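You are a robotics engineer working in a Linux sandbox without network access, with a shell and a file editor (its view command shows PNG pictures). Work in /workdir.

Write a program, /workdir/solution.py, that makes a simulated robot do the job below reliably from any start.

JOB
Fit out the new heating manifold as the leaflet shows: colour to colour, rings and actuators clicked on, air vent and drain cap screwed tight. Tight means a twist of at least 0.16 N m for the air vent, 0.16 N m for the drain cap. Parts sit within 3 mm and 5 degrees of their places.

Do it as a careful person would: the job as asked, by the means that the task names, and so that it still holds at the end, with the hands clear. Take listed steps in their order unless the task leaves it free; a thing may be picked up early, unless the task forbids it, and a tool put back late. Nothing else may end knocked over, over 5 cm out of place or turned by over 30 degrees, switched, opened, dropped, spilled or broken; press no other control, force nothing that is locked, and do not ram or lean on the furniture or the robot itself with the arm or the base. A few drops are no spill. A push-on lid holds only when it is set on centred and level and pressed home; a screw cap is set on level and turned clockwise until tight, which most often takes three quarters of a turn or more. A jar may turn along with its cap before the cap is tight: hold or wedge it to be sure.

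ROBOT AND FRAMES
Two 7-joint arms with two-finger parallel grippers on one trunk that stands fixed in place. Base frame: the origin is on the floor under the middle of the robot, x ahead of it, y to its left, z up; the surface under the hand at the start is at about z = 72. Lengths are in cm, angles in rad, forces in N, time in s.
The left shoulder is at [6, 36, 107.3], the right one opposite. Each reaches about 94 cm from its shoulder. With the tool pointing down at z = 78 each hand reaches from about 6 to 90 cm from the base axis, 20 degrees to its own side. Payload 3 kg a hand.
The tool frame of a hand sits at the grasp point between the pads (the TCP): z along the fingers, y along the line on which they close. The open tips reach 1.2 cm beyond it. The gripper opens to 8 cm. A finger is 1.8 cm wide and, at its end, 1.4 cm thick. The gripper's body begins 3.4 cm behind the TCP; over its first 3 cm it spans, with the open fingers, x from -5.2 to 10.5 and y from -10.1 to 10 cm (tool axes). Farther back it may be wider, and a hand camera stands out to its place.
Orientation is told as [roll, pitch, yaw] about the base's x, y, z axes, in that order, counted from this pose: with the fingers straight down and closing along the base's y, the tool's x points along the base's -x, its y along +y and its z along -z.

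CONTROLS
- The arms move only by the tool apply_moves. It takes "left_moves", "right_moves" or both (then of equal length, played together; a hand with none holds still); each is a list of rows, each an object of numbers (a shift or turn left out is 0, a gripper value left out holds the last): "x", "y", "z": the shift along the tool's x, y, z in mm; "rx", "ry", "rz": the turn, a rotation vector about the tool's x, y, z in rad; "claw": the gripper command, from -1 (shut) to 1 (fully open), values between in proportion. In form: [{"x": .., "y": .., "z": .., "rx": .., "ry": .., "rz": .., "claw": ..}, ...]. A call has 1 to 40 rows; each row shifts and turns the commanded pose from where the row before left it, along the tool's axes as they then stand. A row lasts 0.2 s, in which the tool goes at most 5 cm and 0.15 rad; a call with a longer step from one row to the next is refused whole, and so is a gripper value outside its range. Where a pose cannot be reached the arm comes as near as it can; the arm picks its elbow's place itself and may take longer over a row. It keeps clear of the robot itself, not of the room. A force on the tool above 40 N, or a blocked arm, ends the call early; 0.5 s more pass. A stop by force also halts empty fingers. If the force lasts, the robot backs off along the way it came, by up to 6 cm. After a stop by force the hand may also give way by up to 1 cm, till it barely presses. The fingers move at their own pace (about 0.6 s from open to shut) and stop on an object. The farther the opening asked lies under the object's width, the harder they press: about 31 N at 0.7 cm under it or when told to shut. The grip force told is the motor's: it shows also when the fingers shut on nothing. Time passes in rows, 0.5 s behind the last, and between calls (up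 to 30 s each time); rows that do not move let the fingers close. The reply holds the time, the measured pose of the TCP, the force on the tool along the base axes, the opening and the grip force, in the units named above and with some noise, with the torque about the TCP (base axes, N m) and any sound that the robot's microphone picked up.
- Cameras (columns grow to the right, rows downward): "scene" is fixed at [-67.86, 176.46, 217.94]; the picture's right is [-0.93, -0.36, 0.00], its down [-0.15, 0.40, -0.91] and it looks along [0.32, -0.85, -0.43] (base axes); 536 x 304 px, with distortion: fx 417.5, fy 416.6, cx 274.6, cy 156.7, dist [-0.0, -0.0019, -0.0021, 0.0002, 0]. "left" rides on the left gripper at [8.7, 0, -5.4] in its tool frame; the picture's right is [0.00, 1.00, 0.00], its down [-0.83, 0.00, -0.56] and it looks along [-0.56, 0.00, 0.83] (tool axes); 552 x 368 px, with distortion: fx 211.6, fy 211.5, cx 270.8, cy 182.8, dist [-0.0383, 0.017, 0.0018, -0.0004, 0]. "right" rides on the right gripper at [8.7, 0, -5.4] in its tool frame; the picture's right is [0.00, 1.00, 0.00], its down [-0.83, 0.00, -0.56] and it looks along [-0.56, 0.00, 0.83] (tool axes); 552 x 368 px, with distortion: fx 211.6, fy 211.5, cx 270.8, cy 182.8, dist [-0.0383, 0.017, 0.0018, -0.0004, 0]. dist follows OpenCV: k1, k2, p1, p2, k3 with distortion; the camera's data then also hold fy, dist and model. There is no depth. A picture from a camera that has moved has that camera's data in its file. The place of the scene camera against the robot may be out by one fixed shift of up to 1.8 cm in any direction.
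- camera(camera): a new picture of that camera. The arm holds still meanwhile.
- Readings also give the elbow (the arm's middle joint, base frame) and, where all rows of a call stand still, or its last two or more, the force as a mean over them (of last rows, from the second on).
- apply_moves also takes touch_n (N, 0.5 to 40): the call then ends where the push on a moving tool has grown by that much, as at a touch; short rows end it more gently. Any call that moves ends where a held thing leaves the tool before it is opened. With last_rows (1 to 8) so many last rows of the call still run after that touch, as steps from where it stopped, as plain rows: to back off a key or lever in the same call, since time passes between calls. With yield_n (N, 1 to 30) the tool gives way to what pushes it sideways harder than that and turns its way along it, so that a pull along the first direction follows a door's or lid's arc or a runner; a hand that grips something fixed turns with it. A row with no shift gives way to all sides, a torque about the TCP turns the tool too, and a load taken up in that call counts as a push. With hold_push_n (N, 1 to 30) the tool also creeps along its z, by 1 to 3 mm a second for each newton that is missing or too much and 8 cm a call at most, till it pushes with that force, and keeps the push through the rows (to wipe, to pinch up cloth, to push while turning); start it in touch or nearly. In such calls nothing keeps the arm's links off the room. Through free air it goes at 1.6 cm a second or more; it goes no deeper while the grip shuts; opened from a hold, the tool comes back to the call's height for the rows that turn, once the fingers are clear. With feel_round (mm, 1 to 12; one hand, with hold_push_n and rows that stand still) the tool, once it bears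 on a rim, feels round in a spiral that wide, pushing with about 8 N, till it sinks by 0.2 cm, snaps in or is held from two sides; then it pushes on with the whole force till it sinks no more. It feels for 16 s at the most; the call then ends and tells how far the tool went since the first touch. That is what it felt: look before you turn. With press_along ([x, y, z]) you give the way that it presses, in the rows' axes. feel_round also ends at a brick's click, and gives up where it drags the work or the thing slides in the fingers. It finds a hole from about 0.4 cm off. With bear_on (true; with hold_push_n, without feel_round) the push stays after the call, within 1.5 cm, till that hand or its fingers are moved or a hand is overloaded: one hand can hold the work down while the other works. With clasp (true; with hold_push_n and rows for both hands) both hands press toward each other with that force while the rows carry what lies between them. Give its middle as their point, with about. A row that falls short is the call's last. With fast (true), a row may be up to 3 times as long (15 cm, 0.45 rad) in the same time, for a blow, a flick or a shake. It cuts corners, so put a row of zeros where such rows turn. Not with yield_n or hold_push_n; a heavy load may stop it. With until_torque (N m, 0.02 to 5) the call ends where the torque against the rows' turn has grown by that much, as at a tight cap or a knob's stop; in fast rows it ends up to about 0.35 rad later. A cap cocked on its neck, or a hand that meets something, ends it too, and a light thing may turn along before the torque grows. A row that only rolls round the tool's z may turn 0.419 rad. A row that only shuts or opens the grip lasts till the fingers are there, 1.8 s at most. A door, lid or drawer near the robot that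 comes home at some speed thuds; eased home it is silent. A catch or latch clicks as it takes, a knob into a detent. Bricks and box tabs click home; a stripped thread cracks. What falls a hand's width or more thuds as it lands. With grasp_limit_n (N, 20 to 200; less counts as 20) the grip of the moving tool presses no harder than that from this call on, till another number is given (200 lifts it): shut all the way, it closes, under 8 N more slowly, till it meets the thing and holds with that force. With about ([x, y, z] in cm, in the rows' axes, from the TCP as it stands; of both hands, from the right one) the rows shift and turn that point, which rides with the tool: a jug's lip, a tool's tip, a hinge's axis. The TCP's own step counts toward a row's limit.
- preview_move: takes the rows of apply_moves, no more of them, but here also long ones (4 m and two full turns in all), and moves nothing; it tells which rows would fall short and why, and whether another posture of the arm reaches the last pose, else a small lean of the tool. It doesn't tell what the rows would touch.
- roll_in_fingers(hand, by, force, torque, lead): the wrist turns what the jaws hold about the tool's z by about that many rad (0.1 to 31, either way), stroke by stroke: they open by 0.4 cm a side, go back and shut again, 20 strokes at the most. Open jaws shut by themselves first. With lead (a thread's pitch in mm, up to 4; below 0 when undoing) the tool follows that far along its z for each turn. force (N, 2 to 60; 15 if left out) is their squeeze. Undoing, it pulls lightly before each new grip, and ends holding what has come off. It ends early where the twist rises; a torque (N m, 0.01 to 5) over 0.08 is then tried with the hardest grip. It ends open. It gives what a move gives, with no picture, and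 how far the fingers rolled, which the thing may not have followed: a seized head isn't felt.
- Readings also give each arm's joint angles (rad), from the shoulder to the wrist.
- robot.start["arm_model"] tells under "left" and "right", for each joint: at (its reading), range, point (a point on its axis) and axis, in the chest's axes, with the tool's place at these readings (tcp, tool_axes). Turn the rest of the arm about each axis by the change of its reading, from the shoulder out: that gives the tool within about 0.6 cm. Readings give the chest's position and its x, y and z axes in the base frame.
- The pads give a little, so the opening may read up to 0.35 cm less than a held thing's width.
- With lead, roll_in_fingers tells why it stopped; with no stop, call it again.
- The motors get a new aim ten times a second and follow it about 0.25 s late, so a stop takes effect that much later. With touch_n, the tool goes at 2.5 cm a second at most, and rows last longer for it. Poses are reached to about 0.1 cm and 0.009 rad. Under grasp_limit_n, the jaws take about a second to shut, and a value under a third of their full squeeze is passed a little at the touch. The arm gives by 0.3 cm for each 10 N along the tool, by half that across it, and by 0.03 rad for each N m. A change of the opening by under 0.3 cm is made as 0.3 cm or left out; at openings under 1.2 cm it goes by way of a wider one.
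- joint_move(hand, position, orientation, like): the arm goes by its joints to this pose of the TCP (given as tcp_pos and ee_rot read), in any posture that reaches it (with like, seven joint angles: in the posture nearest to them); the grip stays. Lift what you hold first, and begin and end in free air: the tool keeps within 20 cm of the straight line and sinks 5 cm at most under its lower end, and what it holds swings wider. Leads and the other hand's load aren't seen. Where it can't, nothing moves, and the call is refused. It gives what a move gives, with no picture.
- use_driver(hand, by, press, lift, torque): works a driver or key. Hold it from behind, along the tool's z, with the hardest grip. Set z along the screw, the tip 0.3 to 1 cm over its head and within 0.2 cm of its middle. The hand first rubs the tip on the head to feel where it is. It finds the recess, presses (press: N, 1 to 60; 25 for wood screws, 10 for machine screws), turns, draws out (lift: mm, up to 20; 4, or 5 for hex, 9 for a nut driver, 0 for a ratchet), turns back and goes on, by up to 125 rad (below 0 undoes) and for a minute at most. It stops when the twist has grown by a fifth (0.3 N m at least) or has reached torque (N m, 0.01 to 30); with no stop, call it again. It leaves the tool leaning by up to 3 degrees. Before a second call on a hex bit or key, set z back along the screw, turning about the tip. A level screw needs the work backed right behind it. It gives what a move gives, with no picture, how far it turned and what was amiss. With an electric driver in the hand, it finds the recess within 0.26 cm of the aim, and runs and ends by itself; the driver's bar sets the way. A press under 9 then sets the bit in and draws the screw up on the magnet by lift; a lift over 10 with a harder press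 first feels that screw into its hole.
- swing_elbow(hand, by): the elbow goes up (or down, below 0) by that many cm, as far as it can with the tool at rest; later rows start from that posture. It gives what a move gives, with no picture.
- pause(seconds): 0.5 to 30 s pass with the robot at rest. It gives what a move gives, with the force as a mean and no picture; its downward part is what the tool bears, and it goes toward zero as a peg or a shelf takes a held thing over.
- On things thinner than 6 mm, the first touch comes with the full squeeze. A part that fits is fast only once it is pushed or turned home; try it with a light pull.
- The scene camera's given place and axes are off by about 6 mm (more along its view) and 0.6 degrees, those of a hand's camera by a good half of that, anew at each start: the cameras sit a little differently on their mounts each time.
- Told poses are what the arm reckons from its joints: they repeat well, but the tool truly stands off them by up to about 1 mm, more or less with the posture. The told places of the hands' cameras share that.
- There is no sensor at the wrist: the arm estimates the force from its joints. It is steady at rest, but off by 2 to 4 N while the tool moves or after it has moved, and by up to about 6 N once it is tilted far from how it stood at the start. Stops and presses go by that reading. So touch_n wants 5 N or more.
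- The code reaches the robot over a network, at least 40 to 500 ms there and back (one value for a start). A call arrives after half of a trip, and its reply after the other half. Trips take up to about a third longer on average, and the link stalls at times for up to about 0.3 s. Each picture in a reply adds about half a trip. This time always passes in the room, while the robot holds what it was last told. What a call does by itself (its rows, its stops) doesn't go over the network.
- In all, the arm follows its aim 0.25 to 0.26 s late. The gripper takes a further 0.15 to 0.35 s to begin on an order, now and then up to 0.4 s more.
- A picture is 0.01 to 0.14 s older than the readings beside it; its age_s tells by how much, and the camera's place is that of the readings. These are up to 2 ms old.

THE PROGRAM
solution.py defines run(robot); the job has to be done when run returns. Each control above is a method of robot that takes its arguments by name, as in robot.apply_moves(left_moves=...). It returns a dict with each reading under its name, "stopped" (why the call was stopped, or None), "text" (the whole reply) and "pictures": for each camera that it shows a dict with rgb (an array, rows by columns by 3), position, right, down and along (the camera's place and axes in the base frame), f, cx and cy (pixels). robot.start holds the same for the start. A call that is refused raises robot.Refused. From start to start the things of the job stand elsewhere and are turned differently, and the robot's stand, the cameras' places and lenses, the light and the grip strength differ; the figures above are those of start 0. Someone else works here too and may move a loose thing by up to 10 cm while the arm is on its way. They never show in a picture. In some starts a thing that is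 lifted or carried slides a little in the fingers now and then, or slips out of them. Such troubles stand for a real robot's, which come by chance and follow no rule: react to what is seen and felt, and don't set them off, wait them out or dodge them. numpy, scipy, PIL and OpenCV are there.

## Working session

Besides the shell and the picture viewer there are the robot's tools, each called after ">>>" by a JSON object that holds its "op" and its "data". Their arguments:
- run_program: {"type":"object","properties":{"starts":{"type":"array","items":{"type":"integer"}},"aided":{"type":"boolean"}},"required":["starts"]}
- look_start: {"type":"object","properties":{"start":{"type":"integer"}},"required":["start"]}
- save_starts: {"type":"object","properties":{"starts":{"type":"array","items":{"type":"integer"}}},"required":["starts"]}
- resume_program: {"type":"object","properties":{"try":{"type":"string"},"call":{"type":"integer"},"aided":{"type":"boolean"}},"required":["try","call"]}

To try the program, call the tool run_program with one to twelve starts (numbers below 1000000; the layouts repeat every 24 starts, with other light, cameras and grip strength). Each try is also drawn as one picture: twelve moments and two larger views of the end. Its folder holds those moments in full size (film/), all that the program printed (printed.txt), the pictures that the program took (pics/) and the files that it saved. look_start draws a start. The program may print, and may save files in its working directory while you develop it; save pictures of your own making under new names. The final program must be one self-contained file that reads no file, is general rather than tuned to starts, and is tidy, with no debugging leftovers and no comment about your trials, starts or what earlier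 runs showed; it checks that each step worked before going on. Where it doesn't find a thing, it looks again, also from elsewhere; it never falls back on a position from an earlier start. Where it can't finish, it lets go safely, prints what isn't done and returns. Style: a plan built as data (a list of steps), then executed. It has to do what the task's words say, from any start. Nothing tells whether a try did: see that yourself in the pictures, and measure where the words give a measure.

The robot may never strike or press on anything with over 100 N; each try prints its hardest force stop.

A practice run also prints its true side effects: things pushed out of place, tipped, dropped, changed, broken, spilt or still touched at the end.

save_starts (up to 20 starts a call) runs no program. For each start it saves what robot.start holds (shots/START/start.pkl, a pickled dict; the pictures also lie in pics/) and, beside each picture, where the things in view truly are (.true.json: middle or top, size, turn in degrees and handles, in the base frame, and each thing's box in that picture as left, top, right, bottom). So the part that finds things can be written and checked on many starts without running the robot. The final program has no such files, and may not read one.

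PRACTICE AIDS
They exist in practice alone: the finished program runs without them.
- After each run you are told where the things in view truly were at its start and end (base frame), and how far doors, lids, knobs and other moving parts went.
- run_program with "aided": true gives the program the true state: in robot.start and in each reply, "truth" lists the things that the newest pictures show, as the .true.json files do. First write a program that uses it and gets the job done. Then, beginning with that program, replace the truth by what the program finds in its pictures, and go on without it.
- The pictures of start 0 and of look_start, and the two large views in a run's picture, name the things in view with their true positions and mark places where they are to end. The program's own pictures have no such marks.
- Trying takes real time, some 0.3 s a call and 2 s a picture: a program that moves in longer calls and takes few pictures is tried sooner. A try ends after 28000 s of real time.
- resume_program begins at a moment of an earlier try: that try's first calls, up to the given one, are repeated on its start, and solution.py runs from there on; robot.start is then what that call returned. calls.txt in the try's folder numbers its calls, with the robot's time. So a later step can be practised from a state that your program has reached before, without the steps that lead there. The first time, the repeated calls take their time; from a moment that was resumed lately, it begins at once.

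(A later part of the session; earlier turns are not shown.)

>>> {"op": "run_program", "data": {"starts": [200,201,202,203,204,205,206,207,208,209,210,211]}}

```text
start 200: the program ran to its end; ended at 1453 s after 789 calls; force stops 0; side effects: none; picture: runs/039_start200/film.png
truly, at the start (base frame, cm): valve insert middle [64.6, 18.0, 74.4], turned -90.0 degrees; flow meter middle [60.9, -5.0, 75.7], turned 14.0 degrees; valve insert middle [82.7, 16.7, 74.4], turned -109.0 degrees; flow meter middle [71.4, -28.0, 75.7], turned -90.0 degrees; valve insert middle [77.7, 26.7, 74.4], turned -27.0 degrees; flow meter middle [78.2, -28.0, 75.7], turned -90.0 degrees; valve insert middle [91.4, 27.2, 73.5], turned -123.0 degrees; flow meter middle [85.0, -28.0, 75.7], turned -90.0 degrees; blue thermometer middle [65.9, 13.0, 74.3], turned -128.0 degrees; red thermometer middle [79.8, 40.1, 73.4], turned 28.0 degrees; red actuator middle [78.2, -41.6, 75.5], turned -90.0 degrees; locking ring middle [64.6, 24.8, 73.7], turned -90.0 degrees; yellow actuator middle [65.3, -36.3, 74.8], turned 41.0 degrees; locking ring middle [74.6, 20.3, 73.7], turned 34.0 degrees; green actuator middle [85.0, -41.6, 75.5], turned -90.0 degrees; locking ring middle [82.6, 23.7, 73.7], turned 73.0 degrees
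truly, at the end (base frame, cm): flow meter middle [82.8, -13.1, 80.2], turned -92.0 degrees; flow meter middle [82.8, -7.9, 80.2], turned -77.0 degrees; flow meter middle [82.9, -2.9, 80.2], turned -102.0 degrees; blue thermometer middle [74.9, 8.1, 78.7], turned -125.0 degrees; red thermometer middle [82.9, 8.0, 78.7], turned 6.0 degrees; red actuator middle [74.9, 2.0, 80.6], turned -56.0 degrees; locking ring middle [82.8, -3.0, 79.7], turned -64.0 degrees; yellow actuator middle [74.8, -3.0, 80.6], turned -119.0 degrees; locking ring middle [82.9, 2.0, 79.7], turned 79.0 degrees; green actuator middle [74.8, -8.0, 80.6], turned -65.0 degrees; locking ring middle [82.8, -8.0, 79.7], turned 143.0 degrees; blue actuator middle [74.8, -13.0, 80.6], turned -67.0 degrees; locking ring middle [82.8, -13.0, 79.7], turned -100.0 degrees; air vent middle [82.8, -19.0, 80.5], turned -177.0 degrees; drain cap middle [74.8, -19.0, 78.8], turned -44.0 degrees; soap bar drawer middle [63.8, -78.5, 77.6], slid to 0.0 (shut 0.0, open 27.0)
truly, parts that move: soap bar drawer slides from 0 (shut) to 270 (open) mm: 0 at the start, 0 to 0 on the way, 0 at the end

start 201: the program ran to its end; ended at 1371 s after 868 calls; force stops 0; side effects: none; picture: runs/039_start201/film.png
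truly, at the start (base frame, cm): valve insert middle [64.6, 23.0, 74.4], turned -90.0 degrees; flow meter middle [64.3, -4.6, 75.7], turned 130.0 degrees; valve insert middle [84.0, 27.6, 74.4], turned 27.0 degrees; flow meter middle [69.6, -26.2, 75.7], turned 165.0 degrees; valve insert middle [88.5, 31.9, 74.4], turned -178.0 degrees; flow meter middle [69.5, -32.2, 75.7], turned 5.0 degrees; valve insert middle [81.7, 20.9, 74.4], turned -23.0 degrees; flow meter middle [83.1, -24.3, 75.7], turned 6.0 degrees; blue thermometer middle [69.9, 33.6, 74.3], turned -157.0 degrees; red thermometer middle [75.5, 42.2, 73.8], turned -177.0 degrees; red actuator middle [79.3, -37.5, 74.8], turned 54.0 degrees; locking ring middle [64.6, 29.8, 73.7], turned -90.0 degrees; yellow actuator middle [64.5, -34.8, 74.8], turned 42.0 degrees; locking ring middle [70.0, 27.3, 73.7], turned 40.0 degrees; green actuator middle [85.0, -36.6, 75.5], turned -90.0 degrees; locking ring middle [76.6, 25.2, 73.7], turned -126.0 degrees
truly, at the end (base frame, cm): flow meter middle [82.9, 7.0, 80.2], turned 161.0 degrees; flow meter middle [82.9, -3.0, 80.2], turned 151.0 degrees; flow meter middle [82.9, -8.0, 80.2], turned -6.0 degrees; flow meter middle [82.9, 1.9, 80.2], turned -10.0 degrees; blue thermometer middle [74.9, 13.1, 78.7], turned -174.0 degrees; red thermometer middle [82.9, 12.9, 78.7], turned 64.0 degrees; red actuator middle [74.9, 7.0, 80.6], turned 137.0 degrees; locking ring middle [82.9, -3.0, 79.7], turned -68.0 degrees; yellow actuator middle [74.9, 2.0, 80.6], turned 128.0 degrees; locking ring middle [82.9, 2.0, 79.7], turned 41.0 degrees; green actuator middle [74.9, -3.0, 80.6], turned -64.0 degrees; locking ring middle [82.9, 7.0, 79.7], turned -117.0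 degrees; blue actuator middle [74.9, -8.0, 80.6], turned -89.0 degrees; locking ring middle [82.9, -8.0, 79.7], turned -18.0 degrees; air vent middle [82.8, -14.0, 80.5], turned 167.0 degrees; drain cap middle [74.8, -14.0, 78.8], turned -77.0 degrees
truly, parts that move: soap bar drawer slides from 0 (shut) to 270 (open) mm: 0 at the start, 0 to 0 on the way, 0 at the end
blue actuator: the part slipped out of the fingers

start 202: the program ran to its end; ended at 1693 s after 961 calls; force stops 0; side effects: none; picture: runs/039_start202/film.png
truly, at the start (base frame, cm): valve insert middle [79.5, 27.6, 74.4], turned -84.0 degrees; flow meter middle [67.3, -14.6, 75.7], turned -114.0 degrees; valve insert middle [69.1, 23.5, 74.4], turned 10.0 degrees; flow meter middle [67.1, -22.6, 75.7], turned 144.0 degrees; valve insert middle [90.6, 29.4, 73.0], turned 177.0 degrees; flow meter middle [76.1, -22.4, 75.7], turned -74.0 degrees; valve insert middle [85.0, 23.0, 74.4], turned -90.0 degrees; flow meter middle [85.0, -23.0, 75.7], turned -90.0 degrees; blue thermometer middle [67.6, 37.6, 74.3], turned -73.0 degrees; red thermometer middle [76.9, 46.9, 73.4], turned -155.0 degrees; red actuator middle [80.5, -36.5, 74.8], turned 36.0 degrees; locking ring middle [64.6, 29.8, 73.7], turned -90.0 degrees; yellow actuator middle [61.1, -31.6, 74.8], turned -43.0 degrees; locking ring middle [75.2, 20.8, 73.7], turned 124.0 degrees; green actuator middle [74.6, -27.9, 74.8], turned 83.0 degrees; locking ring middle [78.3, 31.8, 73.7], turned 87.0 degrees
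truly, at the end (base frame, cm): flow meter middle [82.9, 6.9, 80.2], turned -74.0 degrees; flow meter middle [82.9, 1.9, 80.2], turned 141.0 degrees; flow meter middle [82.8, -8.1, 80.2], turned -69.0 degrees; flow meter middle [82.9, -3.1, 80.2], turned -113.0 degrees; blue thermometer middle [74.9, 13.0, 78.7], turned -88.0 degrees; red thermometer middle [82.9, 12.9, 78.7], turned 162.0 degrees; red actuator middle [74.9, 7.0, 80.6], turned 146.0 degrees; locking ring middle [82.8, -3.1, 79.7], turned -28.0 degrees; yellow actuator middle [74.9, 2.0, 80.6], turned 132.0 degrees; locking ring middle [82.8, -8.1, 79.7], turned 170.0 degrees; green actuator middle [74.8, -3.0, 80.6], turned -111.0 degrees; locking ring middle [82.9, 1.9, 79.7], turned 93.0 degrees; blue actuator middle [74.8, -8.0, 80.6], turned -72.0 degrees; locking ring middle [82.9, 6.9, 79.7], turned -115.0 degrees; air vent middle [82.8, -14.1, 80.5], turned 4.0 degrees; drain cap middle [74.8, -14.0, 78.8], turned -78.0 degrees
air vent: the part slipped out of the fingers
valve insert: the part slipped out of the fingers

start 203: the program ran to its end; ended at 1707 s after 883 calls; force stops 0; side effects: none; picture: runs/039_start203/film.png
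truly, at the start (base frame, cm): valve insert middle [62.4, 28.9, 74.4], turned 14.0 degrees; flow meter middle [66.8, -16.1, 75.7], turned -140.0 degrees; valve insert middle [91.5, 25.5, 73.5], turned 75.0 degrees; flow meter middle [71.4, -23.0, 75.7], turned -90.0 degrees; valve insert middle [70.7, 24.9, 74.4], turned 125.0 degrees; flow meter middle [67.7, -24.7, 75.7], turned -167.0 degrees; valve insert middle [92.3, 28.7, 73.0], turned 162.0 degrees; flow meter middle [78.3, -25.3, 75.7], turned 130.0 degrees; blue thermometer middle [77.3, 34.7, 74.3], turned 172.0 degrees; red thermometer middle [82.7, 44.5, 73.4], turned -153.0 degrees; red actuator middle [78.2, -36.6, 75.5], turned -90.0 degrees; locking ring middle [66.5, 30.1, 73.7], turned 0.0 degrees; yellow actuator middle [64.8, -29.9, 74.8], turned 164.0 degrees; locking ring middle [71.4, 29.8, 73.7], turned -90.0 degrees; green actuator middle [84.4, -28.3, 74.8], turned 146.0 degrees; locking ring middle [78.4, 26.2, 73.7], turned -102.0 degrees
truly, at the end (base frame, cm): flow meter middle [82.9, 6.9, 80.2], turned -103.0 degrees; flow meter middle [82.8, 1.9, 80.2], turned -101.0 degrees; flow meter middle [82.8, -8.0, 80.2], turned -151.0 degrees; flow meter middle [82.8, -3.1, 80.2], turned 113.0 degrees; blue thermometer middle [75.0, 12.9, 78.7], turned 162.0 degrees; red thermometer middle [83.0, 13.0, 78.7], turned 159.0 degrees; red actuator middle [74.9, 7.0, 80.6], turned -51.0 degrees; locking ring middle [82.8, -3.1, 79.7], turned 20.0 degrees; yellow actuator middle [74.8, 2.0, 80.6], turned -132.0 degrees; locking ring middle [82.8, -8.1, 79.7], turned -25.0 degrees; green actuator middle [74.8, -3.0, 80.6], turned 125.0 degrees; locking ring middle [82.8, 1.9, 79.7], turned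 -79.0 degrees; blue actuator middle [74.8, -8.0, 80.6], turned -127.0 degrees; locking ring middle [82.9, 6.9, 79.7], turned 28.0 degrees; air vent middle [82.7, -14.1, 80.5], turned 132.0 degrees; drain cap middle [74.7, -14.0, 78.8], turned -100.0 degrees
truly, parts that move: soap bar drawer slides from 0 (shut) to 270 (open) mm: 0 at the start, 0 to 0 on the way, 0 at the end; moth block drawer slides from 0 (shut) to 270 (open) mm: 0 at the start, 0 to 0 on the way, 0 at the end
locking ring: things have moved near the locking ring

start 204: the program ran to its end; ended at 1562 s after 904 calls; force stops 0; side effects: none; picture: runs/039_start204/film.png
truly, at the start (base frame, cm): valve insert middle [62.5, 34.3, 74.4], turned 118.0 degrees; flow meter middle [67.9, 2.4, 75.7], turned 110.0 degrees; valve insert middle [88.0, 39.9, 74.4], turned 139.0 degrees; flow meter middle [71.4, -13.0, 75.7], turned -90.0 degrees; valve insert middle [72.1, 35.3, 74.4], turned -16.0 degrees; flow meter middle [78.2, -13.0, 75.7], turned -90.0 degrees; valve insert middle [92.7, 36.3, 73.5], turned -120.0 degrees; flow meter middle [73.7, -21.6, 75.7], turned 45.0 degrees; blue thermometer middle [67.4, 24.9, 74.3], turned -104.0 degrees; red thermometer middle [82.5, 55.5, 73.4], turned 1.0 degrees; red actuator middle [78.2, -26.6, 75.5], turned -90.0 degrees; locking ring middle [62.2, 41.4, 73.7], turned -23.0 degrees; yellow actuator middle [62.1, -27.3, 74.8], turned -62.0 degrees; locking ring middle [68.9, 39.6, 73.7], turned 8.0 degrees; green actuator middle [83.9, -26.3, 74.8], turned 28.0 degrees; locking ring middle [78.2, 39.8, 73.7], turned -90.0 degrees
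truly, at the end (base frame, cm): flow meter middle [82.9, 16.8, 80.2], turned 120.0 degrees; flow meter middle [83.0, 11.9, 80.2], turned -88.0 degrees; blue thermometer middle [75.0, 22.9, 78.7], turned -102.0 degrees; red thermometer middle [83.0, 22.8, 78.7], turned -54.0 degrees; red actuator middle [74.9, 16.9, 80.6], turned -82.0 degrees; locking ring middle [82.9, 1.9, 79.7], turned -39.0 degrees; yellow actuator middle [74.9, 11.9, 80.6], turned 64.0 degrees; locking ring middle [82.9, 6.9, 79.7], turned -5.0 degrees; green actuator middle [74.9, 6.9, 80.6], turned 109.0 degrees; locking ring middle [82.9, 11.9, 79.7], turned -92.0 degrees; blue actuator middle [74.9, 1.9, 80.6], turned -60.0 degrees; locking ring middle [82.9, 16.9, 79.7], turned 12.0 degrees; air vent middle [82.9, -4.1, 80.5], turned -168.0 degrees; drain cap middle [74.9, -4.1, 78.8], turned 129.0 degrees; hand towel middle [61.0, -70.0, 88.1], its own corners [[46.5, -93.1, 88.1], [76.4, -91.9, 88.1], [74.9, -47.6, 88.1], [45.0, -48.9, 88.1]], 100% lying open; soap bar drawer middle [63.8, -63.5, 77.6], slid to 0.0 (shut 0.0, open 27.0)
truly, parts that move: soap bar drawer slides from 0 (shut) to 270 (open) mm: 0 at the start, 0 to 0 on the way, 0 at the end; moth block drawer slides from 0 (shut) to 270 (open) mm: 0 at the start, 0 to 0 on the way, 0 at the end
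air vent: the part slipped out of the fingers
yellow actuator: the part slipped out of the fingers

start 205: the program ran to its end; ended at 1299 s after 779 calls; force stops 0; side effects: none; picture: runs/039_start205/film.png
truly, at the start (base frame, cm): valve insert middle [71.1, 30.5, 74.4], turned 144.0 degrees; flow meter middle [65.9, -7.8, 75.7], turned 124.0 degrees; valve insert middle [92.0, 34.5, 73.5], turned -93.0 degrees; flow meter middle [71.4, -18.0, 75.7], turned -90.0 degrees; valve insert middle [78.2, 28.0, 74.4], turned -90.0 degrees; flow meter middle [78.2, -18.0, 75.7], turned -90.0 degrees; valve insert middle [73.3, 26.4, 74.4], turned 84.0 degrees; flow meter middle [83.4, -20.6, 75.7], turned -87.0 degrees; blue thermometer middle [66.1, 43.7, 74.3], turned -149.0 degrees; red thermometer middle [83.6, 45.4, 73.4], turned 80.0 degrees; red actuator middle [79.3, -33.9, 74.8], turned -47.0 degrees; locking ring middle [64.6, 34.8, 73.7], turned -90.0 degrees; yellow actuator middle [63.1, -26.7, 74.8], turned 180.0 degrees; locking ring middle [70.4, 36.9, 73.7], turned -79.0 degrees; green actuator middle [84.0, -27.3, 74.8], turned 161.0 degrees; locking ring middle [78.2, 34.8, 73.7], turned -90.0 degrees
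truly, at the end (base frame, cm): flow meter middle [82.9, 11.9, 80.2], turned 179.0 degrees; flow meter middle [82.8, 6.9, 80.2], turned -106.0 degrees; flow meter middle [82.7, -3.1, 80.2], turned -112.0 degrees; blue thermometer middle [74.9, 17.9, 78.7], turned -175.0 degrees; red thermometer middle [82.9, 18.0, 78.7], turned 93.0 degrees; red actuator middle [74.9, 11.9, 80.6], turned 122.0 degrees; locking ring middle [82.8, -3.1, 79.7], turned -24.0 degrees; yellow actuator middle [74.8, 6.9, 80.6], turned 115.0 degrees; locking ring middle [82.8, 1.9, 79.7], turned -83.0 degrees; green actuator middle [74.8, 1.9, 80.6], turned -112.0 degrees; locking ring middle [82.8, 6.9, 79.7], turned -92.0 degrees; blue actuator middle [74.8, -3.1, 80.6], turned -63.0 degrees; locking ring middle [82.9, 11.9, 79.7], turned -67.0 degrees; air vent middle [82.8, -9.1, 80.5], turned -28.0 degrees; drain cap middle [74.8, -9.1, 78.8], turned -28.0 degrees; hand towel middle [61.0, -75.0, 88.1], its own corners [[46.5, -98.1, 88.1], [76.4, -96.9, 88.1], [74.9, -52.6, 88.1], [45.0, -53.9, 88.1]], 100% lying open
valve insert: things have moved near the valve insert

start 206: the program ran to its end; ended at 1217 s after 800 calls; force stops 0; side effects: none; picture: runs/039_start206/film.png
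truly, at the start (base frame, cm): valve insert middle [64.6, 23.0, 74.4], turned -90.0 degrees; flow meter middle [65.4, -25.9, 75.7], turned -112.0 degrees; valve insert middle [71.4, 23.0, 74.4], turned -90.0 degrees; flow meter middle [70.0, -32.1, 75.7], turned -85.0 degrees; valve insert middle [91.8, 25.2, 73.5], turned -25.0 degrees; flow meter middle [83.4, -24.0, 75.7], turned -54.0 degrees; valve insert middle [85.0, 23.0, 74.4], turned -90.0 degrees; flow meter middle [82.5, -28.0, 75.7], turned 25.0 degrees; blue thermometer middle [65.4, 8.2, 74.3], turned -3.0 degrees; red thermometer middle [80.7, 47.8, 73.4], turned -100.0 degrees; red actuator middle [77.2, -37.3, 74.8], turned 164.0 degrees; locking ring middle [64.6, 29.8, 73.7], turned -90.0 degrees; yellow actuator middle [64.9, -33.0, 74.8], turned -58.0 degrees; locking ring middle [69.4, 31.9, 73.7], turned 104.0 degrees; green actuator middle [85.0, -36.6, 75.5], turned -90.0 degrees; locking ring middle [77.2, 25.9, 73.7], turned -74.0 degrees
truly, at the end (base frame, cm): flow meter middle [82.8, 6.8, 80.2], turned -132.0 degrees; flow meter middle [82.7, -8.1, 80.2], turned -71.0 degrees; flow meter middle [82.8, 1.9, 80.2], turned -71.0 degrees; flow meter middle [82.8, -3.1, 80.2], turned 14.0 degrees; blue thermometer middle [74.9, 12.9, 78.7], turned -24.0 degrees; red thermometer middle [82.9, 12.8, 78.7], turned -143.0 degrees; red actuator middle [74.8, 6.9, 80.6], turned 113.0 degrees; locking ring middle [82.8, -3.2, 79.7], turned -56.0 degrees; yellow actuator middle [74.8, 1.9, 80.6], turned -53.0 degrees; locking ring middle [82.7, -8.2, 79.7], turned -158.0 degrees; green actuator middle [74.8, -3.1, 80.6], turned -54.0 degrees; locking ring middle [82.8, 6.8, 79.7], turned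 -74.0 degrees; blue actuator middle [74.7, -8.1, 80.6], turned 165.0 degrees; locking ring middle [82.8, 1.8, 79.7], turned -91.0 degrees; air vent middle [82.7, -14.2, 80.5], turned -60.0 degrees; drain cap middle [74.7, -14.1, 78.8], turned -150.0 degrees
blue actuator: the part slipped out of the fingers

start 207: the program ran to its end; ended at 1204 s after 783 calls; force stops 0; side effects: none; picture: runs/039_start207/film.png
truly, at the start (base frame, cm): valve insert middle [64.6, 28.0, 74.4], turned -90.0 degrees; flow meter middle [63.4, -2.8, 75.7], turned 168.0 degrees; valve insert middle [71.9, 30.5, 74.4], turned -120.0 degrees; flow meter middle [74.5, -17.5, 75.7], turned 127.0 degrees; valve insert middle [81.5, 27.0, 74.4], turned 21.0 degrees; flow meter middle [84.2, -23.0, 75.7], turned -138.0 degrees; valve insert middle [91.4, 31.2, 73.5], turned 67.0 degrees; flow meter middle [85.0, -18.0, 75.7], turned -90.0 degrees; blue thermometer middle [67.1, 41.6, 74.3], turned -10.0 degrees; red thermometer middle [78.1, 46.5, 73.8], turned -173.0 degrees; red actuator middle [78.2, -31.6, 75.5], turned -90.0 degrees; locking ring middle [63.4, 33.7, 73.7], turned 141.0 degrees; yellow actuator middle [61.2, -33.3, 74.8], turned 52.0 degrees; locking ring middle [74.6, 36.3, 73.7], turned -17.0 degrees; green actuator middle [85.0, -31.6, 75.5], turned -90.0 degrees; locking ring middle [83.1, 33.9, 73.7], turned 27.0 degrees
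truly, at the end (base frame, cm): flow meter middle [82.8, 11.9, 80.2], turned -141.0 degrees; flow meter middle [82.7, -3.0, 80.2], turned -153.0 degrees; flow meter middle [82.8, 6.9, 80.2], turned -100.0 degrees; blue thermometer middle [74.9, 18.1, 78.7], turned -29.0 degrees; red thermometer middle [82.9, 17.8, 78.7], turned -136.0 degrees; red actuator middle [74.8, 12.0, 80.6], turned -66.0 degrees; locking ring middle [82.7, 1.9, 79.7], turned 134.0 degrees; yellow actuator middle [74.8, 7.0, 80.6], turned -88.0 degrees; locking ring middle [82.8, 6.9, 79.7], turned -26.0 degrees; green actuator middle [74.7, 2.0, 80.6], turned -67.0 degrees; locking ring middle [82.8, 11.9, 79.7], turned 27.0 degrees; blue actuator middle [74.7, -3.0, 80.6], turned -112.0 degrees; locking ring middle [82.7, -3.1, 79.7], turned 39.0 degrees; air vent middle [82.6, -9.1, 80.5], turned -60.0 degrees; drain cap middle [74.6, -9.0, 78.8], turned -39.0 degrees; hand towel middle [61.0, -75.0, 88.1], its own corners [[46.5, -98.1, 88.1], [76.4, -96.9, 88.1], [74.9, -52.6, 88.1], [45.0, -53.9, 88.1]], 100% lying open

start 208: the program ran to its end; ended at 1785 s after 997 calls; force stops 0; side effects: none; picture: runs/039_start208/film.png
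truly, at the start (base frame, cm): valve insert middle [65.5, 20.2, 74.4], turned -161.0 degrees; flow meter middle [64.4, 2.8, 75.7], turned -65.0 degrees; valve insert middle [92.5, 24.3, 73.0], turned 27.0 degrees; flow meter middle [71.4, -28.0, 75.7], turned -90.0 degrees; valve insert middle [78.2, 18.0, 74.4], turned -90.0 degrees; flow meter middle [83.8, -32.0, 75.7], turned -5.0 degrees; valve insert middle [85.0, 18.0, 74.4], turned -90.0 degrees; flow meter middle [85.0, -28.0, 75.7], turned -90.0 degrees; blue thermometer middle [60.8, 30.1, 74.3], turned -108.0 degrees; red thermometer middle [84.1, 40.1, 73.4], turned -70.0 degrees; red actuator middle [78.2, -38.4, 74.8], turned -29.0 degrees; locking ring middle [64.6, 24.8, 73.7], turned -90.0 degrees; yellow actuator middle [64.7, -16.4, 74.8], turned -14.0 degrees; locking ring middle [71.4, 24.8, 73.7], turned -90.0 degrees; green actuator middle [85.0, -41.6, 75.5], turned -90.0 degrees; locking ring middle [76.7, 22.6, 73.7], turned 52.0 degrees
truly, at the end (base frame, cm): flow meter middle [82.8, 1.9, 80.2], turned -43.0 degrees; flow meter middle [82.7, -8.1, 80.2], turned -79.0 degrees; flow meter middle [82.7, -13.1, 80.2], turned -2.0 degrees; flow meter middle [82.8, -3.0, 80.2], turned -104.0 degrees; blue thermometer middle [74.9, 8.1, 78.7], turned -121.0 degrees; red thermometer middle [82.9, 7.9, 78.7], turned -89.0 degrees; red actuator middle [74.8, 2.0, 80.6], turned 119.0 degrees; locking ring middle [82.7, -8.1, 79.7], turned 13.0 degrees; yellow actuator middle [74.8, -3.0, 80.6], turned 109.0 degrees; locking ring middle [82.8, -3.1, 79.7], turned -63.0 degrees; green actuator middle [74.7, -8.0, 80.6], turned -69.0 degrees; locking ring middle [82.8, 1.9, 79.7], turned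 60.0 degrees; blue actuator middle [74.7, -13.0, 80.6], turned -111.0 degrees; locking ring middle [82.7, -13.1, 79.7], turned -123.0 degrees; air vent middle [82.7, -19.1, 80.5], turned 0.0 degrees; drain cap middle [74.7, -19.0, 78.8], turned -5.0 degrees
drain cap: things have moved near the drain cap
air vent: the part slipped out of the fingers
valve insert: the part slipped out of the fingers

start 209: the program ran to its end; ended at 2038 s after 1128 calls; force stops 0; side effects: none; picture: runs/039_start209/film.png
truly, at the start (base frame, cm): valve insert middle [65.2, 30.9, 74.4], turned 6.0 degrees; flow meter middle [61.2, -30.4, 75.7], turned 173.0 degrees; valve insert middle [69.7, 25.8, 74.4], turned -8.0 degrees; flow meter middle [67.5, -27.0, 75.7], turned 23.0 degrees; valve insert middle [91.0, 30.2, 73.5], turned -115.0 degrees; flow meter middle [74.9, -18.9, 75.7], turned -173.0 degrees; valve insert middle [69.5, 30.7, 74.4], turned -2.0 degrees; flow meter middle [82.5, -19.2, 75.7], turned 79.0 degrees; blue thermometer middle [88.3, 44.9, 74.3], turned 88.0 degrees; red thermometer middle [74.1, 41.1, 74.3], turned 4.0 degrees; red actuator middle [75.5, -34.2, 74.8], turned -69.0 degrees; locking ring middle [76.5, 30.3, 73.7], turned 156.0 degrees; yellow actuator middle [61.6, -23.2, 74.8], turned -102.0 degrees; locking ring middle [66.7, 36.8, 73.7], turned 158.0 degrees; green actuator middle [84.7, -32.7, 74.8], turned 104.0 degrees; locking ring middle [91.6, 37.0, 72.8], turned 38.0 degrees
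truly, at the end (base frame, cm): flow meter middle [82.9, 11.9, 80.2], turned 177.0 degrees; flow meter middle [82.8, -3.1, 80.2], turned 1.0 degrees; flow meter middle [82.8, 1.9, 80.2], turned 153.0 degrees; flow meter middle [82.9, 6.9, 80.2], turned 60.0 degrees; blue thermometer middle [75.0, 18.0, 78.7], turned 28.0 degrees; red thermometer middle [83.0, 17.9, 78.7], turned -38.0 degrees; red actuator middle [74.9, 12.0, 80.6], turned -110.0 degrees; locking ring middle [82.9, 11.9, 79.7], turned 148.0 degrees; yellow actuator middle [74.9, 7.0, 80.6], turned 143.0 degrees; locking ring middle [82.8, 1.9, 79.7], turned 153.0 degrees; green actuator middle [74.8, 2.0, 80.6], turned 124.0 degrees; locking ring middle [82.8, -3.1, 79.7], turned 82.0 degrees; blue actuator middle [74.8, -3.0, 80.6], turned -111.0 degrees; locking ring middle [82.9, 6.9, 79.7], turned 51.0 degrees; air vent middle [82.7, -9.1, 80.5], turned 72.0 degrees; drain cap middle [74.7, -9.0, 78.8], turned -134.0 degrees
air vent: the fingers did not close on the air vent
valve insert: the part slipped out of the fingers
yellow actuator: the part slipped out of the fingers

start 210: the program ran to its end; ended at 1280 s after 822 calls; force stops 0; side effects: none; picture: runs/039_start210/film.png
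truly, at the start (base frame, cm): valve insert middle [78.6, 30.2, 74.4], turned 90.0 degrees; flow meter middle [63.9, 2.8, 75.7], turned -103.0 degrees; valve insert middle [71.4, 23.0, 74.4], turned -90.0 degrees; flow meter middle [71.4, -23.0, 75.7], turned -90.0 degrees; valve insert middle [75.6, 23.2, 74.4], turned 170.0 degrees; flow meter middle [76.6, -22.0, 75.7], turned 22.0 degrees; valve insert middle [87.3, 23.8, 74.4], turned 53.0 degrees; flow meter middle [82.9, -23.7, 75.7], turned -129.0 degrees; blue thermometer middle [62.0, 38.4, 74.3], turned -12.0 degrees; red thermometer middle [77.7, 45.1, 73.4], turned -173.0 degrees; red actuator middle [77.4, -32.6, 74.8], turned 41.0 degrees; locking ring middle [64.6, 29.8, 73.7], turned -90.0 degrees; yellow actuator middle [62.9, -3.3, 74.8], turned -143.0 degrees; locking ring middle [72.1, 31.2, 73.7], turned -55.0 degrees; green actuator middle [84.1, -35.6, 74.8], turned -2.0 degrees; locking ring middle [80.9, 23.1, 73.7], turned 94.0 degrees
truly, at the end (base frame, cm): flow meter middle [82.9, 6.9, 80.2], turned -74.0 degrees; flow meter middle [82.8, -8.0, 80.2], turned -79.0 degrees; flow meter middle [82.8, 1.9, 80.2], turned 11.0 degrees; flow meter middle [82.8, -3.0, 80.2], turned -150.0 degrees; blue thermometer middle [74.9, 13.0, 78.7], turned -37.0 degrees; red thermometer middle [82.8, 13.0, 78.7], turned 141.0 degrees; red actuator middle [74.9, 7.0, 80.6], turned 124.0 degrees; locking ring middle [82.8, 2.0, 79.7], turned -91.0 degrees; yellow actuator middle [74.8, 2.0, 80.6], turned 133.0 degrees; locking ring middle [82.9, 7.0, 79.7], turned -56.0 degrees; green actuator middle [74.8, -3.0, 80.6], turned 112.0 degrees; locking ring middle [82.8, -8.0, 79.7], turned 160.0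 degrees; blue actuator middle [74.8, -8.0, 80.6], turned -68.0 degrees; locking ring middle [82.8, -3.0, 79.7], turned 46.0 degrees; air vent middle [82.7, -14.0, 80.5], turned -151.0 degrees; drain cap middle [74.7, -14.0, 78.8], turned -164.0 degrees

start 211: the program ran to its end; ended at 1461 s after 844 calls; force stops 0; side effects: none; picture: runs/039_start211/film.png
truly, at the start (base frame, cm): valve insert middle [91.8, 24.4, 73.5], turned 163.0 degrees; flow meter middle [67.8, -11.4, 75.7], turned 26.0 degrees; valve insert middle [71.4, 18.0, 74.4], turned -90.0 degrees; flow meter middle [71.4, -28.0, 75.7], turned -90.0 degrees; valve insert middle [64.6, 20.4, 74.4], turned 16.0 degrees; flow meter middle [78.2, -28.0, 75.7], turned -90.0 degrees; valve insert middle [78.9, 25.8, 74.4], turned -112.0 degrees; flow meter middle [85.0, -28.0, 75.7], turned -90.0 degrees; blue thermometer middle [67.0, 7.4, 74.3], turned -60.0 degrees; red thermometer middle [75.9, 40.1, 73.4], turned -5.0 degrees; red actuator middle [78.2, -41.6, 75.5], turned -90.0 degrees; locking ring middle [64.6, 24.8, 73.7], turned -90.0 degrees; yellow actuator middle [65.8, -36.8, 74.8], turned 140.0 degrees; locking ring middle [76.3, 20.2, 73.7], turned -115.0 degrees; green actuator middle [85.0, -38.4, 74.8], turned -86.0 degrees; locking ring middle [71.0, 24.2, 73.7], turned -151.0 degrees
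truly, at the end (base frame, cm): flow meter middle [82.9, 1.9, 80.2], turned 50.0 degrees; flow meter middle [82.8, -13.0, 80.2], turned -93.0 degrees; flow meter middle [82.9, -8.0, 80.2], turned -81.0 degrees; flow meter middle [82.9, -3.0, 80.2], turned -100.0 degrees; blue thermometer middle [74.9, 8.0, 78.7], turned -72.0 degrees; red thermometer middle [82.9, 8.0, 78.7], turned -27.0 degrees; red actuator middle [74.9, 2.0, 80.6], turned -59.0 degrees; locking ring middle [82.9, -3.1, 79.7], turned -77.0 degrees; yellow actuator middle [74.9, -3.0, 80.6], turned 116.0 degrees; locking ring middle [82.8, -8.1, 79.7], turned -83.0 degrees; green actuator middle [74.8, -8.0, 80.6], turned 110.0 degrees; locking ring middle [82.8, -13.1, 79.7], turned -141.0 degrees; blue actuator middle [74.8, -13.0, 80.6], turned 95.0 degrees; locking ring middle [82.9, 1.9, 79.7], turned -65.0 degrees; air vent middle [82.8, -19.1, 80.5], turned 160.0 degrees; drain cap middle [74.8, -19.0, 78.8], turned -132.0 degrees
```

```bash
cd /workdir; for d in runs/039*; do echo "== $d strokes $(grep -c stroke $d/log.txt) leant $(grep -c LEANT $d/log.txt)"; grep -h "tighten\|LEANT" $d/log.txt; done; grep -l -i "crack" runs/039*/log.txt
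```

```text
== runs/039_start200 strokes 20 leant 0
   tighten 0.31 [ 0.17  0.14  0.28  0.44  0.36  0.21 -0.03 -0.03  0.08  0.04] 
   tighten 0.38 [ 0.16  0.55  0.53  0.25  0.14  0.63  0.   -0.05  0.14 -0.08] 
== runs/039_start201 strokes 20 leant 0
   tighten 0.29 [0.47 0.31 0.5  0.43 0.45 0.25 0.18 0.04 0.14 0.12] 
   tighten 0.36 [0.41 0.71 0.55 0.24 0.27 0.78 0.12 0.05 0.11 0.12] 
== runs/039_start202 strokes 23 leant 0
   tighten 0.24 [ 0.23  0.35  0.33  0.18  0.14  0.26 -0.05 -0.06  0.03  0.02] 
   tighten 0.26 [0.47 0.26 0.02 0.62 0.33 0.37 0.12 0.   0.11 0.09] 
== runs/039_start203 strokes 20 leant 0
   tighten 0.25 [ 0.34  0.32  0.28  0.28  0.32  0.35  0.04 -0.03  0.18  0.05] 
   tighten 0.31 [0.41 0.27 0.72 0.35 0.25 0.08 0.02 0.09 0.03 0.02] 
== runs/039_start204 strokes 21 leant 0
   tighten 0.46 [ 0.41  0.44  0.55  0.38  0.26  0.38 -0.06 -0.12 -0.09 -0.01] 
   tighten 0.4 [ 0.69  0.5   0.33  0.23  0.74  0.48 -0.03  0.06  0.12  0.04] 
== runs/039_start205 strokes 20 leant 0
   tighten 0.2 [0.4  0.58 0.3  0.21 0.16 0.66 0.16 0.17 0.02 0.16] 
   tighten 0.22 [0.52 0.46 0.32 0.54 0.56 0.59 0.24 0.28 0.35 0.27] 
== runs/039_start206 strokes 20 leant 0
   tighten 0.4 [ 0.16 -0.09  0.48  0.36  0.17  0.28 -0.06 -0.01 -0.17 -0.05] 
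   tighten 0.56 [ 0.76  0.55  0.47  0.42  0.68  0.42 -0.04 -0.07 -0.08 -0.08] 
== runs/039_start207 strokes 20 leant 0
   tighten 0.24 [ 0.23  0.35  0.38  0.46  0.23  0.14 -0.04  0.16  0.05  0.08] 
   tighten 0.24 [0.4  0.36 0.37 0.2  0.57 0.34 0.09 0.24 0.13 0.08] 
== runs/039_start208 strokes 20 leant 0
   tighten 0.43 [0.44 0.18 0.84 0.72 0.38 0.24 0.11 0.12 0.12 0.1 ] 
   tighten 0.61 [ 0.62  0.6   0.88  0.71  0.58  0.7   0.16  0.1  -0.02  0.18] 
== runs/039_start209 strokes 26 leant 0
   tighten 0.2 [0.3  0.18 0.12 0.19 0.28 0.35 0.03 0.05 0.01 0.05] 
   tighten 0.18 [ 0.28  0.02  0.12  0.07  0.28  0.16  0.03 -0.02 -0.04 -0.05] 
   tighten 0.19 [ 0.31  0.24  0.24  0.04  0.23  0.13 -0.15 -0.01  0.    0.04] 
   tighten 0.17 [ 0.47  0.37  0.15  0.    0.22  0.29  0.04 -0.08  0.08 -0.06] 
   tighten 0.26 [ 0.29  0.17  0.14  0.19  0.45  0.29  0.    0.03 -0.05  0.07] 
   tighten 0.07 [0.31 0.19 0.63 0.47 0.38 0.42 0.49 0.4  0.36 0.35] 
   tighten 0.19 [0.3  0.34 0.6  0.46 0.36 0.52 0.27 0.19 0.42 0.3 ] 
   tighten 0.22 [0.05 0.23 0.58 0.65 0.43 0.45 0.22 0.27 0.4  0.32] 
== runs/039_start210 strokes 20 leant 0
   tighten 0.43 [ 0.58  0.5   0.38  0.29  0.58  0.55  0.19  0.02 -0.06 -0.07] 
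   tighten 0.52 [1.03 0.87 0.53 0.31 0.82 0.64 0.03 0.11 0.03 0.05] 
== runs/039_start211 strokes 20 leant 0
   tighten 0.37 [ 0.52  0.34  0.23  0.26  0.54  0.41  0.1  -0.1  -0.01 -0.02] 
   tighten 0.42 [ 0.53  0.58  0.33 -0.05  0.6   0.69  0.02  0.07 -0.07 -0.14] 
```

View /workdir/runs/039_start209/film.png

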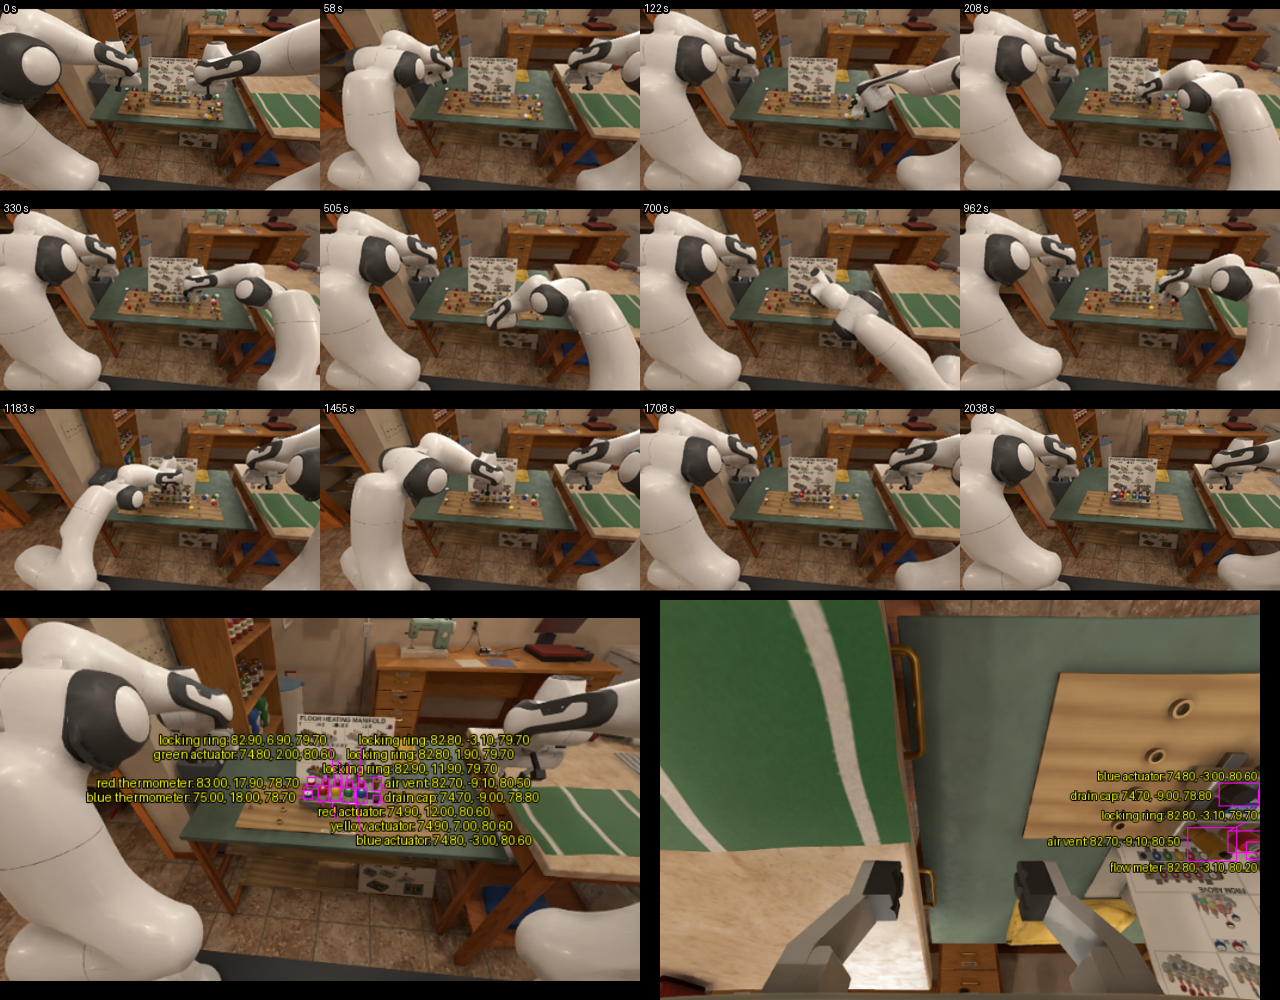

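```bash
cd /workdir && grep -n "stroke\|tighten\|>>\|!!\|grip\|seated" runs/039_start209/log.txt | head -70; echo; grep -n "stroke\|tighten\|grip" runs/039_start205/log.txt | head -30; cat src/f_arm.py
```

```text
23:   >> red actuator right [ 75.45 -34.15  74.78] set down [ 79.86 -30.26  74.78] 1.49 lean 0.26 0.26 calls 30
25:   grip 3.72 of 3.7 off [-0.02  0.    0.02] F [-0.3 -0.6 -1.1]
28:   >> yellow actuator right [ 61.59 -23.15  74.78] set down [ 67.29 -11.44  72.9 ] 9.35 lean 37.5 52.5 calls 42
30:   grip 3.69 of 3.7 off [-0.02 -0.01  0.  ] F [-0.2 -2.7 -1.2]
33:   >> drain cap right [ 72.66 -26.55  73.8 ] fit [74.8  -8.95 77.95] 1.36 lean 7.5 7.5 calls 55
38:   grip 2.66 of 2.68 off [-0.03 -0.02  0.05] F [ 1.5 -1.7  0.8]
42:   stroke 79.92 twist -0.05 False 
43:   stroke 79.92 twist -0.03 False 
44:   stroke 79.79 twist 0.03 False 
45:   stroke 79.88 twist 0.02 False 
46:   stroke 79.79 twist -0.03 False 
47:   stroke 79.69 twist -0.08 False 
48:   stroke 79.56 twist -0.08 False 
49:   stroke 79.62 twist 0.02 False 
50:   stroke 79.49 twist 0.27 False 
51:   stroke 79.58 twist 0.35 False 
52:   tighten 0.2 [0.3  0.18 0.12 0.19 0.28 0.35 0.03 0.05 0.01 0.05] 
53:   stroke 79.43 twist -0.06 True 
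54:   tighten 0.18 [ 0.28  0.02  0.12  0.07  0.28  0.16  0.03 -0.02 -0.04 -0.05] 
55:   stroke 79.41 twist -0.03 True 
56:   tighten 0.19 [ 0.31  0.24  0.24  0.04  0.23  0.13 -0.15 -0.01  0.    0.04] 
57:   stroke 79.41 twist -0.05 True 
58:   tighten 0.17 [ 0.47  0.37  0.15  0.    0.22  0.29  0.04 -0.08  0.08 -0.06] 
59:   stroke 79.39 twist -0.08 True 
60:   tighten 0.26 [ 0.29  0.17  0.14  0.19  0.45  0.29  0.    0.03 -0.05  0.07] 
62:   seated 0.8 proud -0.04
63:   >> air vent right [ 69.61 -31.62  74.43] set down [66.53  2.99 74.43] 11.94 lean 15.0 15.0 calls 234
65:   grip 2.81 of 3.0 off [ 0.02 -0.03 -0.01] F [-0.8 -4.1  0.8]
68:   >> air vent left [64.29  1.58 74.43] set down [66.31 -0.44 72.9 ] 7.08 lean 52.5 37.5 calls 249
70:   >> air vent right [64.53  1.18 74.43] set down [66.31 -0.44 72.9 ] 9.68 lean 37.49 52.5 calls 254
72:   grip 0.0 of 3.0 off [ 0.02  0.   -0.01] F [ 2.  -3.8  1.4]
73:   no grip [ 0.02  0.   -0.02] 
74:   !! air vent the fingers did not close on the air vent [65.22  1.66 75.42] calls 265
79:   >> air vent left [64.83 -5.02 74.43] set down [68.74  8.5  74.43] 8.03 lean 0.26 0.26 calls 296
81:   grip 2.81 of 3.0 off [-0.02 -0.03  0.03] F [-2.4 -0.9  1.3]
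84:   >> air vent right [66.36  9.64 74.43] fit [82.76 -8.98 77.95] 6.0 lean 52.5 37.5 calls 308
86:   grip 3.0 of 3.0 off [0.02 0.03 0.  ] F [ 1.1 -2.9 -1.1]
90:   stroke 82.2 twist -0.03 False 
91:   stroke 82.01 twist 0.01 False 
92:   stroke 82.02 twist -0.02 False 
93:   stroke 81.96 twist 0.05 False 
94:   stroke 81.91 twist -0.05 False 
95:   stroke 81.79 twist -0.13 False 
96:   stroke 81.84 twist -0.03 False 
97:   stroke 81.7 twist -0.03 False 
98:   stroke 81.67 twist 0.28 False 
99:   stroke 81.68 twist -0.16 True 
100:   tighten 0.07 [0.31 0.19 0.63 0.47 0.38 0.42 0.49 0.4  0.36 0.35] 
101:   stroke 81.7 twist -0.24 True 
102:   tighten 0.19 [0.3  0.34 0.6  0.46 0.36 0.52 0.27 0.19 0.42 0.3 ] 
103:   stroke 81.65 twist -0.11 True 
104:   tighten 0.22 [0.05 0.23 0.58 0.65 0.43 0.45 0.22 0.27 0.4  0.32] 
106:   seated 0.57 proud -0.1
107:   >> flow meter left [ 61.17 -30.37  75.75] fit [82.88 11.93 77.3 ] 3.28 lean 30.0 30.0 calls 448
109:   grip 1.22 of 1.2 off [0.02 0.05 0.  ] F [ 1.1 -2.5  0.9]
116:   seated 0.27 proud -0.01
117:   >> flow meter right [ 82.51 -19.17  75.75] fit [82.8   6.91 77.3 ] 3.11 lean 30.0 30.0 calls 476
119:   grip 1.22 of 1.2 off [ 0.05  0.   -0.06] F [-0.7 -3.6  1.8]
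126:   seated 0.31 proud 0.01
127:   >> flow meter right [ 74.89 -18.87  75.75] fit [82.7   1.93 77.3 ] 1.89 lean 22.5 22.5 calls 505
129:   grip 1.22 of 1.2 off [-0.09 -0.07 -0.04] F [-1.1 -2.2  0.5]
137:   seated 0.35 proud 0.02
138:   >> flow meter left [82.7   1.96 80.17] push [82.72  1.94 77.3 ] 0.66 lean 22.5 22.5 calls 540
142:   seated 0.28 proud -0.02
143:   >> flow meter right [ 67.48 -26.97  75.75] fit [82.73 -3.07 77.3 ] 1.57 lean 15.0 15.0 calls 561
145:   grip 1.18 of 1.2 off [-0.09  0.06  0.01] F [ 1.2 -3.6 -0.8]
152:   seated 0.35 proud 0.05
153:   >> locking ring left [76.52 30.32 73.7 ] fit [82.86 11.93 78.9 ] 0.91 lean 7.5 7.5 calls 589
156:   grip 2.89 of 2.8 off [ 0.02 -0.01 -0.03] F [-0.8  0.5  2. ]
163:   seated 0.79 proud -0.05

26:   grip 2.69 of 2.68 off [ 0.   -0.03 -0.02] F [-0.7 -0.6  1.6]
30:   stroke 79.97 twist 0.02 False 
31:   stroke 79.83 twist 0.02 False 
32:   stroke 79.78 twist -0.03 False 
33:   stroke 79.83 twist 0.0 False 
34:   stroke 79.71 twist 0.1 False 
35:   stroke 79.6 twist 0.0 False 
36:   stroke 79.68 twist 0.02 False 
37:   stroke 79.48 twist 0.02 False 
38:   stroke 79.51 twist 0.21 False 
39:   stroke 79.44 twist 0.31 False 
40:   tighten 0.2 [0.4  0.58 0.3  0.21 0.16 0.66 0.16 0.17 0.02 0.16] 
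45:   grip 2.97 of 3.0 off [-0.01 -0.02  0.03] F [ 0.1 -1.3  3. ]
49:   stroke 82.26 twist -0.01 False 
50:   stroke 82.16 twist 0.0 False 
51:   stroke 82.14 twist 0.02 False 
52:   stroke 82.04 twist 0.01 False 
53:   stroke 82.05 twist -0.02 False 
54:   stroke 81.93 twist 0.01 False 
55:   stroke 81.92 twist -0.02 False 
56:   stroke 81.89 twist 0.0 False 
57:   stroke 81.8 twist 0.41 False 
58:   stroke 81.81 twist -0.12 True 
59:   tighten 0.22 [0.52 0.46 0.32 0.54 0.56 0.59 0.24 0.28 0.35 0.27] 
64:   grip 1.22 of 1.2 off [ 0.   -0.03 -0.01] F [-1.   0.6 -0.3]
74:   grip 1.22 of 1.2 off [-0.01  0.01  0.09] F [1.3 0.4 1.4]
84:   grip 1.22 of 1.2 off [-0.02  0.03 -0.01] F [-1.  -1.8  2.7]
94:   grip 1.2 of 1.2 off [0.01 0.05 0.01] F [-1.7 -1.6  3.3]
105:   grip 2.9 of 2.8 off [-0.05 -0.07  0.01] F [ 0.3 -0.1 -0.6]
116:   grip 2.88 of 2.8 off [-0.03 -0.03  0.08] F [-0.4  0.6 -1.3]


# ---------------------------------------------------------------- moving

class Trouble(Exception):
    """Something went wrong that a fresh look and another attempt may mend."""


def between(side, start, goal, step=3.5, count=None):
    """Tool poses from start to goal, turning the way round that the last joint allows."""
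    ends = []
    for tool in (start, goal):
        axes = tool[:3, :3] @ DOWN
        yaw = math.atan2(axes[1, 0] - axes[0, 1], axes[0, 0] + axes[1, 1])
        yaw += 2 * np.pi * round((bearing(side, tool[:3, 3]) + posture(side, tool)[2] - yaw) / (2 * np.pi))
        ends.append(np.r_[tool[:3, 3], turn_vector(axes @ turn(-UP * yaw)), yaw])
    count = count or 1 + int(max(np.linalg.norm(ends[1][:3] - ends[0][:3]) / step,
                                 np.linalg.norm(ends[1][3:] - ends[0][3:]) / 0.13))
    return np.array([pose(at[:3], turn(at[3:6]) @ turn(UP * at[6]) @ DOWN) for at in np.linspace(*ends, count + 1)])


def rows_along(tools):
    rows = []
    for before, after in zip(tools, tools[1:]):
        step = np.linalg.inv(before) @ after
        rows.append(dict(zip(("x", "y", "z", "rx", "ry", "rz"),
                             np.r_[10 * step[:3, 3], turn_vector(step[:3, :3])].tolist())))
    return rows


def claw(opening):
    return {"claw": float(np.clip(opening / 4 - 1, -1, 1))}


class Arm:
    """One arm with its gripper and camera, and its latest readings."""

    def __init__(self, robot, side):
        self.robot, self.side = robot, side
        self.heard = ""      # sounds since this was last emptied
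        self.read(robot.start)
        self.camera = Camera(np.linalg.inv(self.tool) @ camera_pose(robot.start["pictures"][side]))

    def read(self, reply):
        axes = Rotation.from_euler("xyz", reply[self.side + "_ee_rot"]).as_matrix() @ DOWN
        self.tool, self.opening = pose(reply[self.side + "_tcp_pos"], axes), reply[self.side + "_gripper_width"]
        self.force, self.torque = (np.array(reply[self.side + name]) for name in ("_ft_force", "_torque"))
        self.joints, self.stopped = np.array(reply[self.side + "_joint angles"]), reply["stopped"] or ""
        self.heard += reply.get("heard") or ""
        [log("LEANT", line, self.tool[:3, 3], self.joints, "calls", CALLS[0]) for line in reply["text"].splitlines() if "leant" in line]  # DEV

    @property
    def downward(self):
        """Straight down, in the tool's axes."""
        return (-self.tool[2, :3]).tolist()

    @property
    def is_twisted(self):
        """Whether the elbow or the wrist has wandered far from its usual posture."""
        return abs(self.joints[2]) > 0.9 or abs(self.joints[4]) > 1.65

    def is_at(self, goal, tolerance):
        return np.linalg.norm(goal[:3, 3] - self.tool[:3, 3]) < tolerance

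    def untwist(self, goal):
        """Rise to the goal's height and go there by the joints, into the usual posture, if that can be done from here."""
        self.move(raised(self.tool, goal[2, 3] - self.tool[2, 3]))
        swing, angles = -SIGNS[self.side] * bearing(self.side, goal[:3, 3]), Rotation.from_matrix(goal[:3, :3] @ DOWN)
        with suppress(self.robot.Refused):
            self.read(self.robot.joint_move(hand=self.side, position=goal[:3, 3].tolist(),
                                            orientation=angles.as_euler("xyz").tolist(),
                                            like=[swing, 0.15, 0, 2.0, 0, 1.0, swing]))

    def play(self, rows, **options):
        """Run the rows; False if they were stopped, or if the rest would start from the wrong place."""
        for start in range(0, len(rows), 40):
            reply = self.robot.apply_moves(**{self.side + "_moves": rows[start:start + 40]}, **options)
            self.read(reply)
            if "left the tool" in self.stopped:
                raise Trouble("the part slipped out of the fingers")
            if self.stopped or rows[start + 40:] and "out of reach" in reply["text"]:
                return False
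        return True

    def path(self, *goals):
        """The rows that lead through the goals; a goal given twice makes a halt."""
        tools = [self.tool]
        for goal in goals:
            tools += list(between(self.side, tools[-1], goal)[1:])
        return rows_along(tools)

    def move(self, *goals):
        return self.play(self.path(*goals))

    def trim(self, goal, tolerance=0.06):
        """Take out what the arm has fallen short of a goal in free air; False if it stays well off."""
        for _ in range(3):
            if self.is_at(goal, tolerance) or not self.move(goal):
                break
        return not self.stopped and self.is_at(goal, tolerance + 0.2)

    def shift(self, by):
        return self.play(rows_along([self.tool, pose(by) @ self.tool]))

    def ease_to(self, goal, step=0.5, touch=9, tries=1):
        """Go straight to the goal; False if something was met. More tries go on past a touch that is not felt again."""
        for _ in range(tries):
            before = self.tool
            if self.play(rows_along(between(self.side, self.tool, goal, step)), touch_n=touch):
                return True
            if self.is_at(before, 0.3) or self.is_at(goal, 0.3):
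                break
        return False

    def open(self, opening):
        return self.play([claw(opening)])

    def reaches(self, *goals):
        tools = [self.tool]
        for goal in goals:
            tools += list(between(self.side, tools[-1], goal, count=4)[1:])
        return "fall short" not in self.robot.preview_move(**{self.side + "_moves": rows_along(tools)})["text"]

    def picture(self):
        return self.robot.camera(camera=self.side)["pictures"][self.side]

    def look(self):
        self.last = self.picture()  # DEV
        return View(self.last, self.camera, self.opening)  # DEV
        return View(self.picture(), self.camera, self.opening)
```

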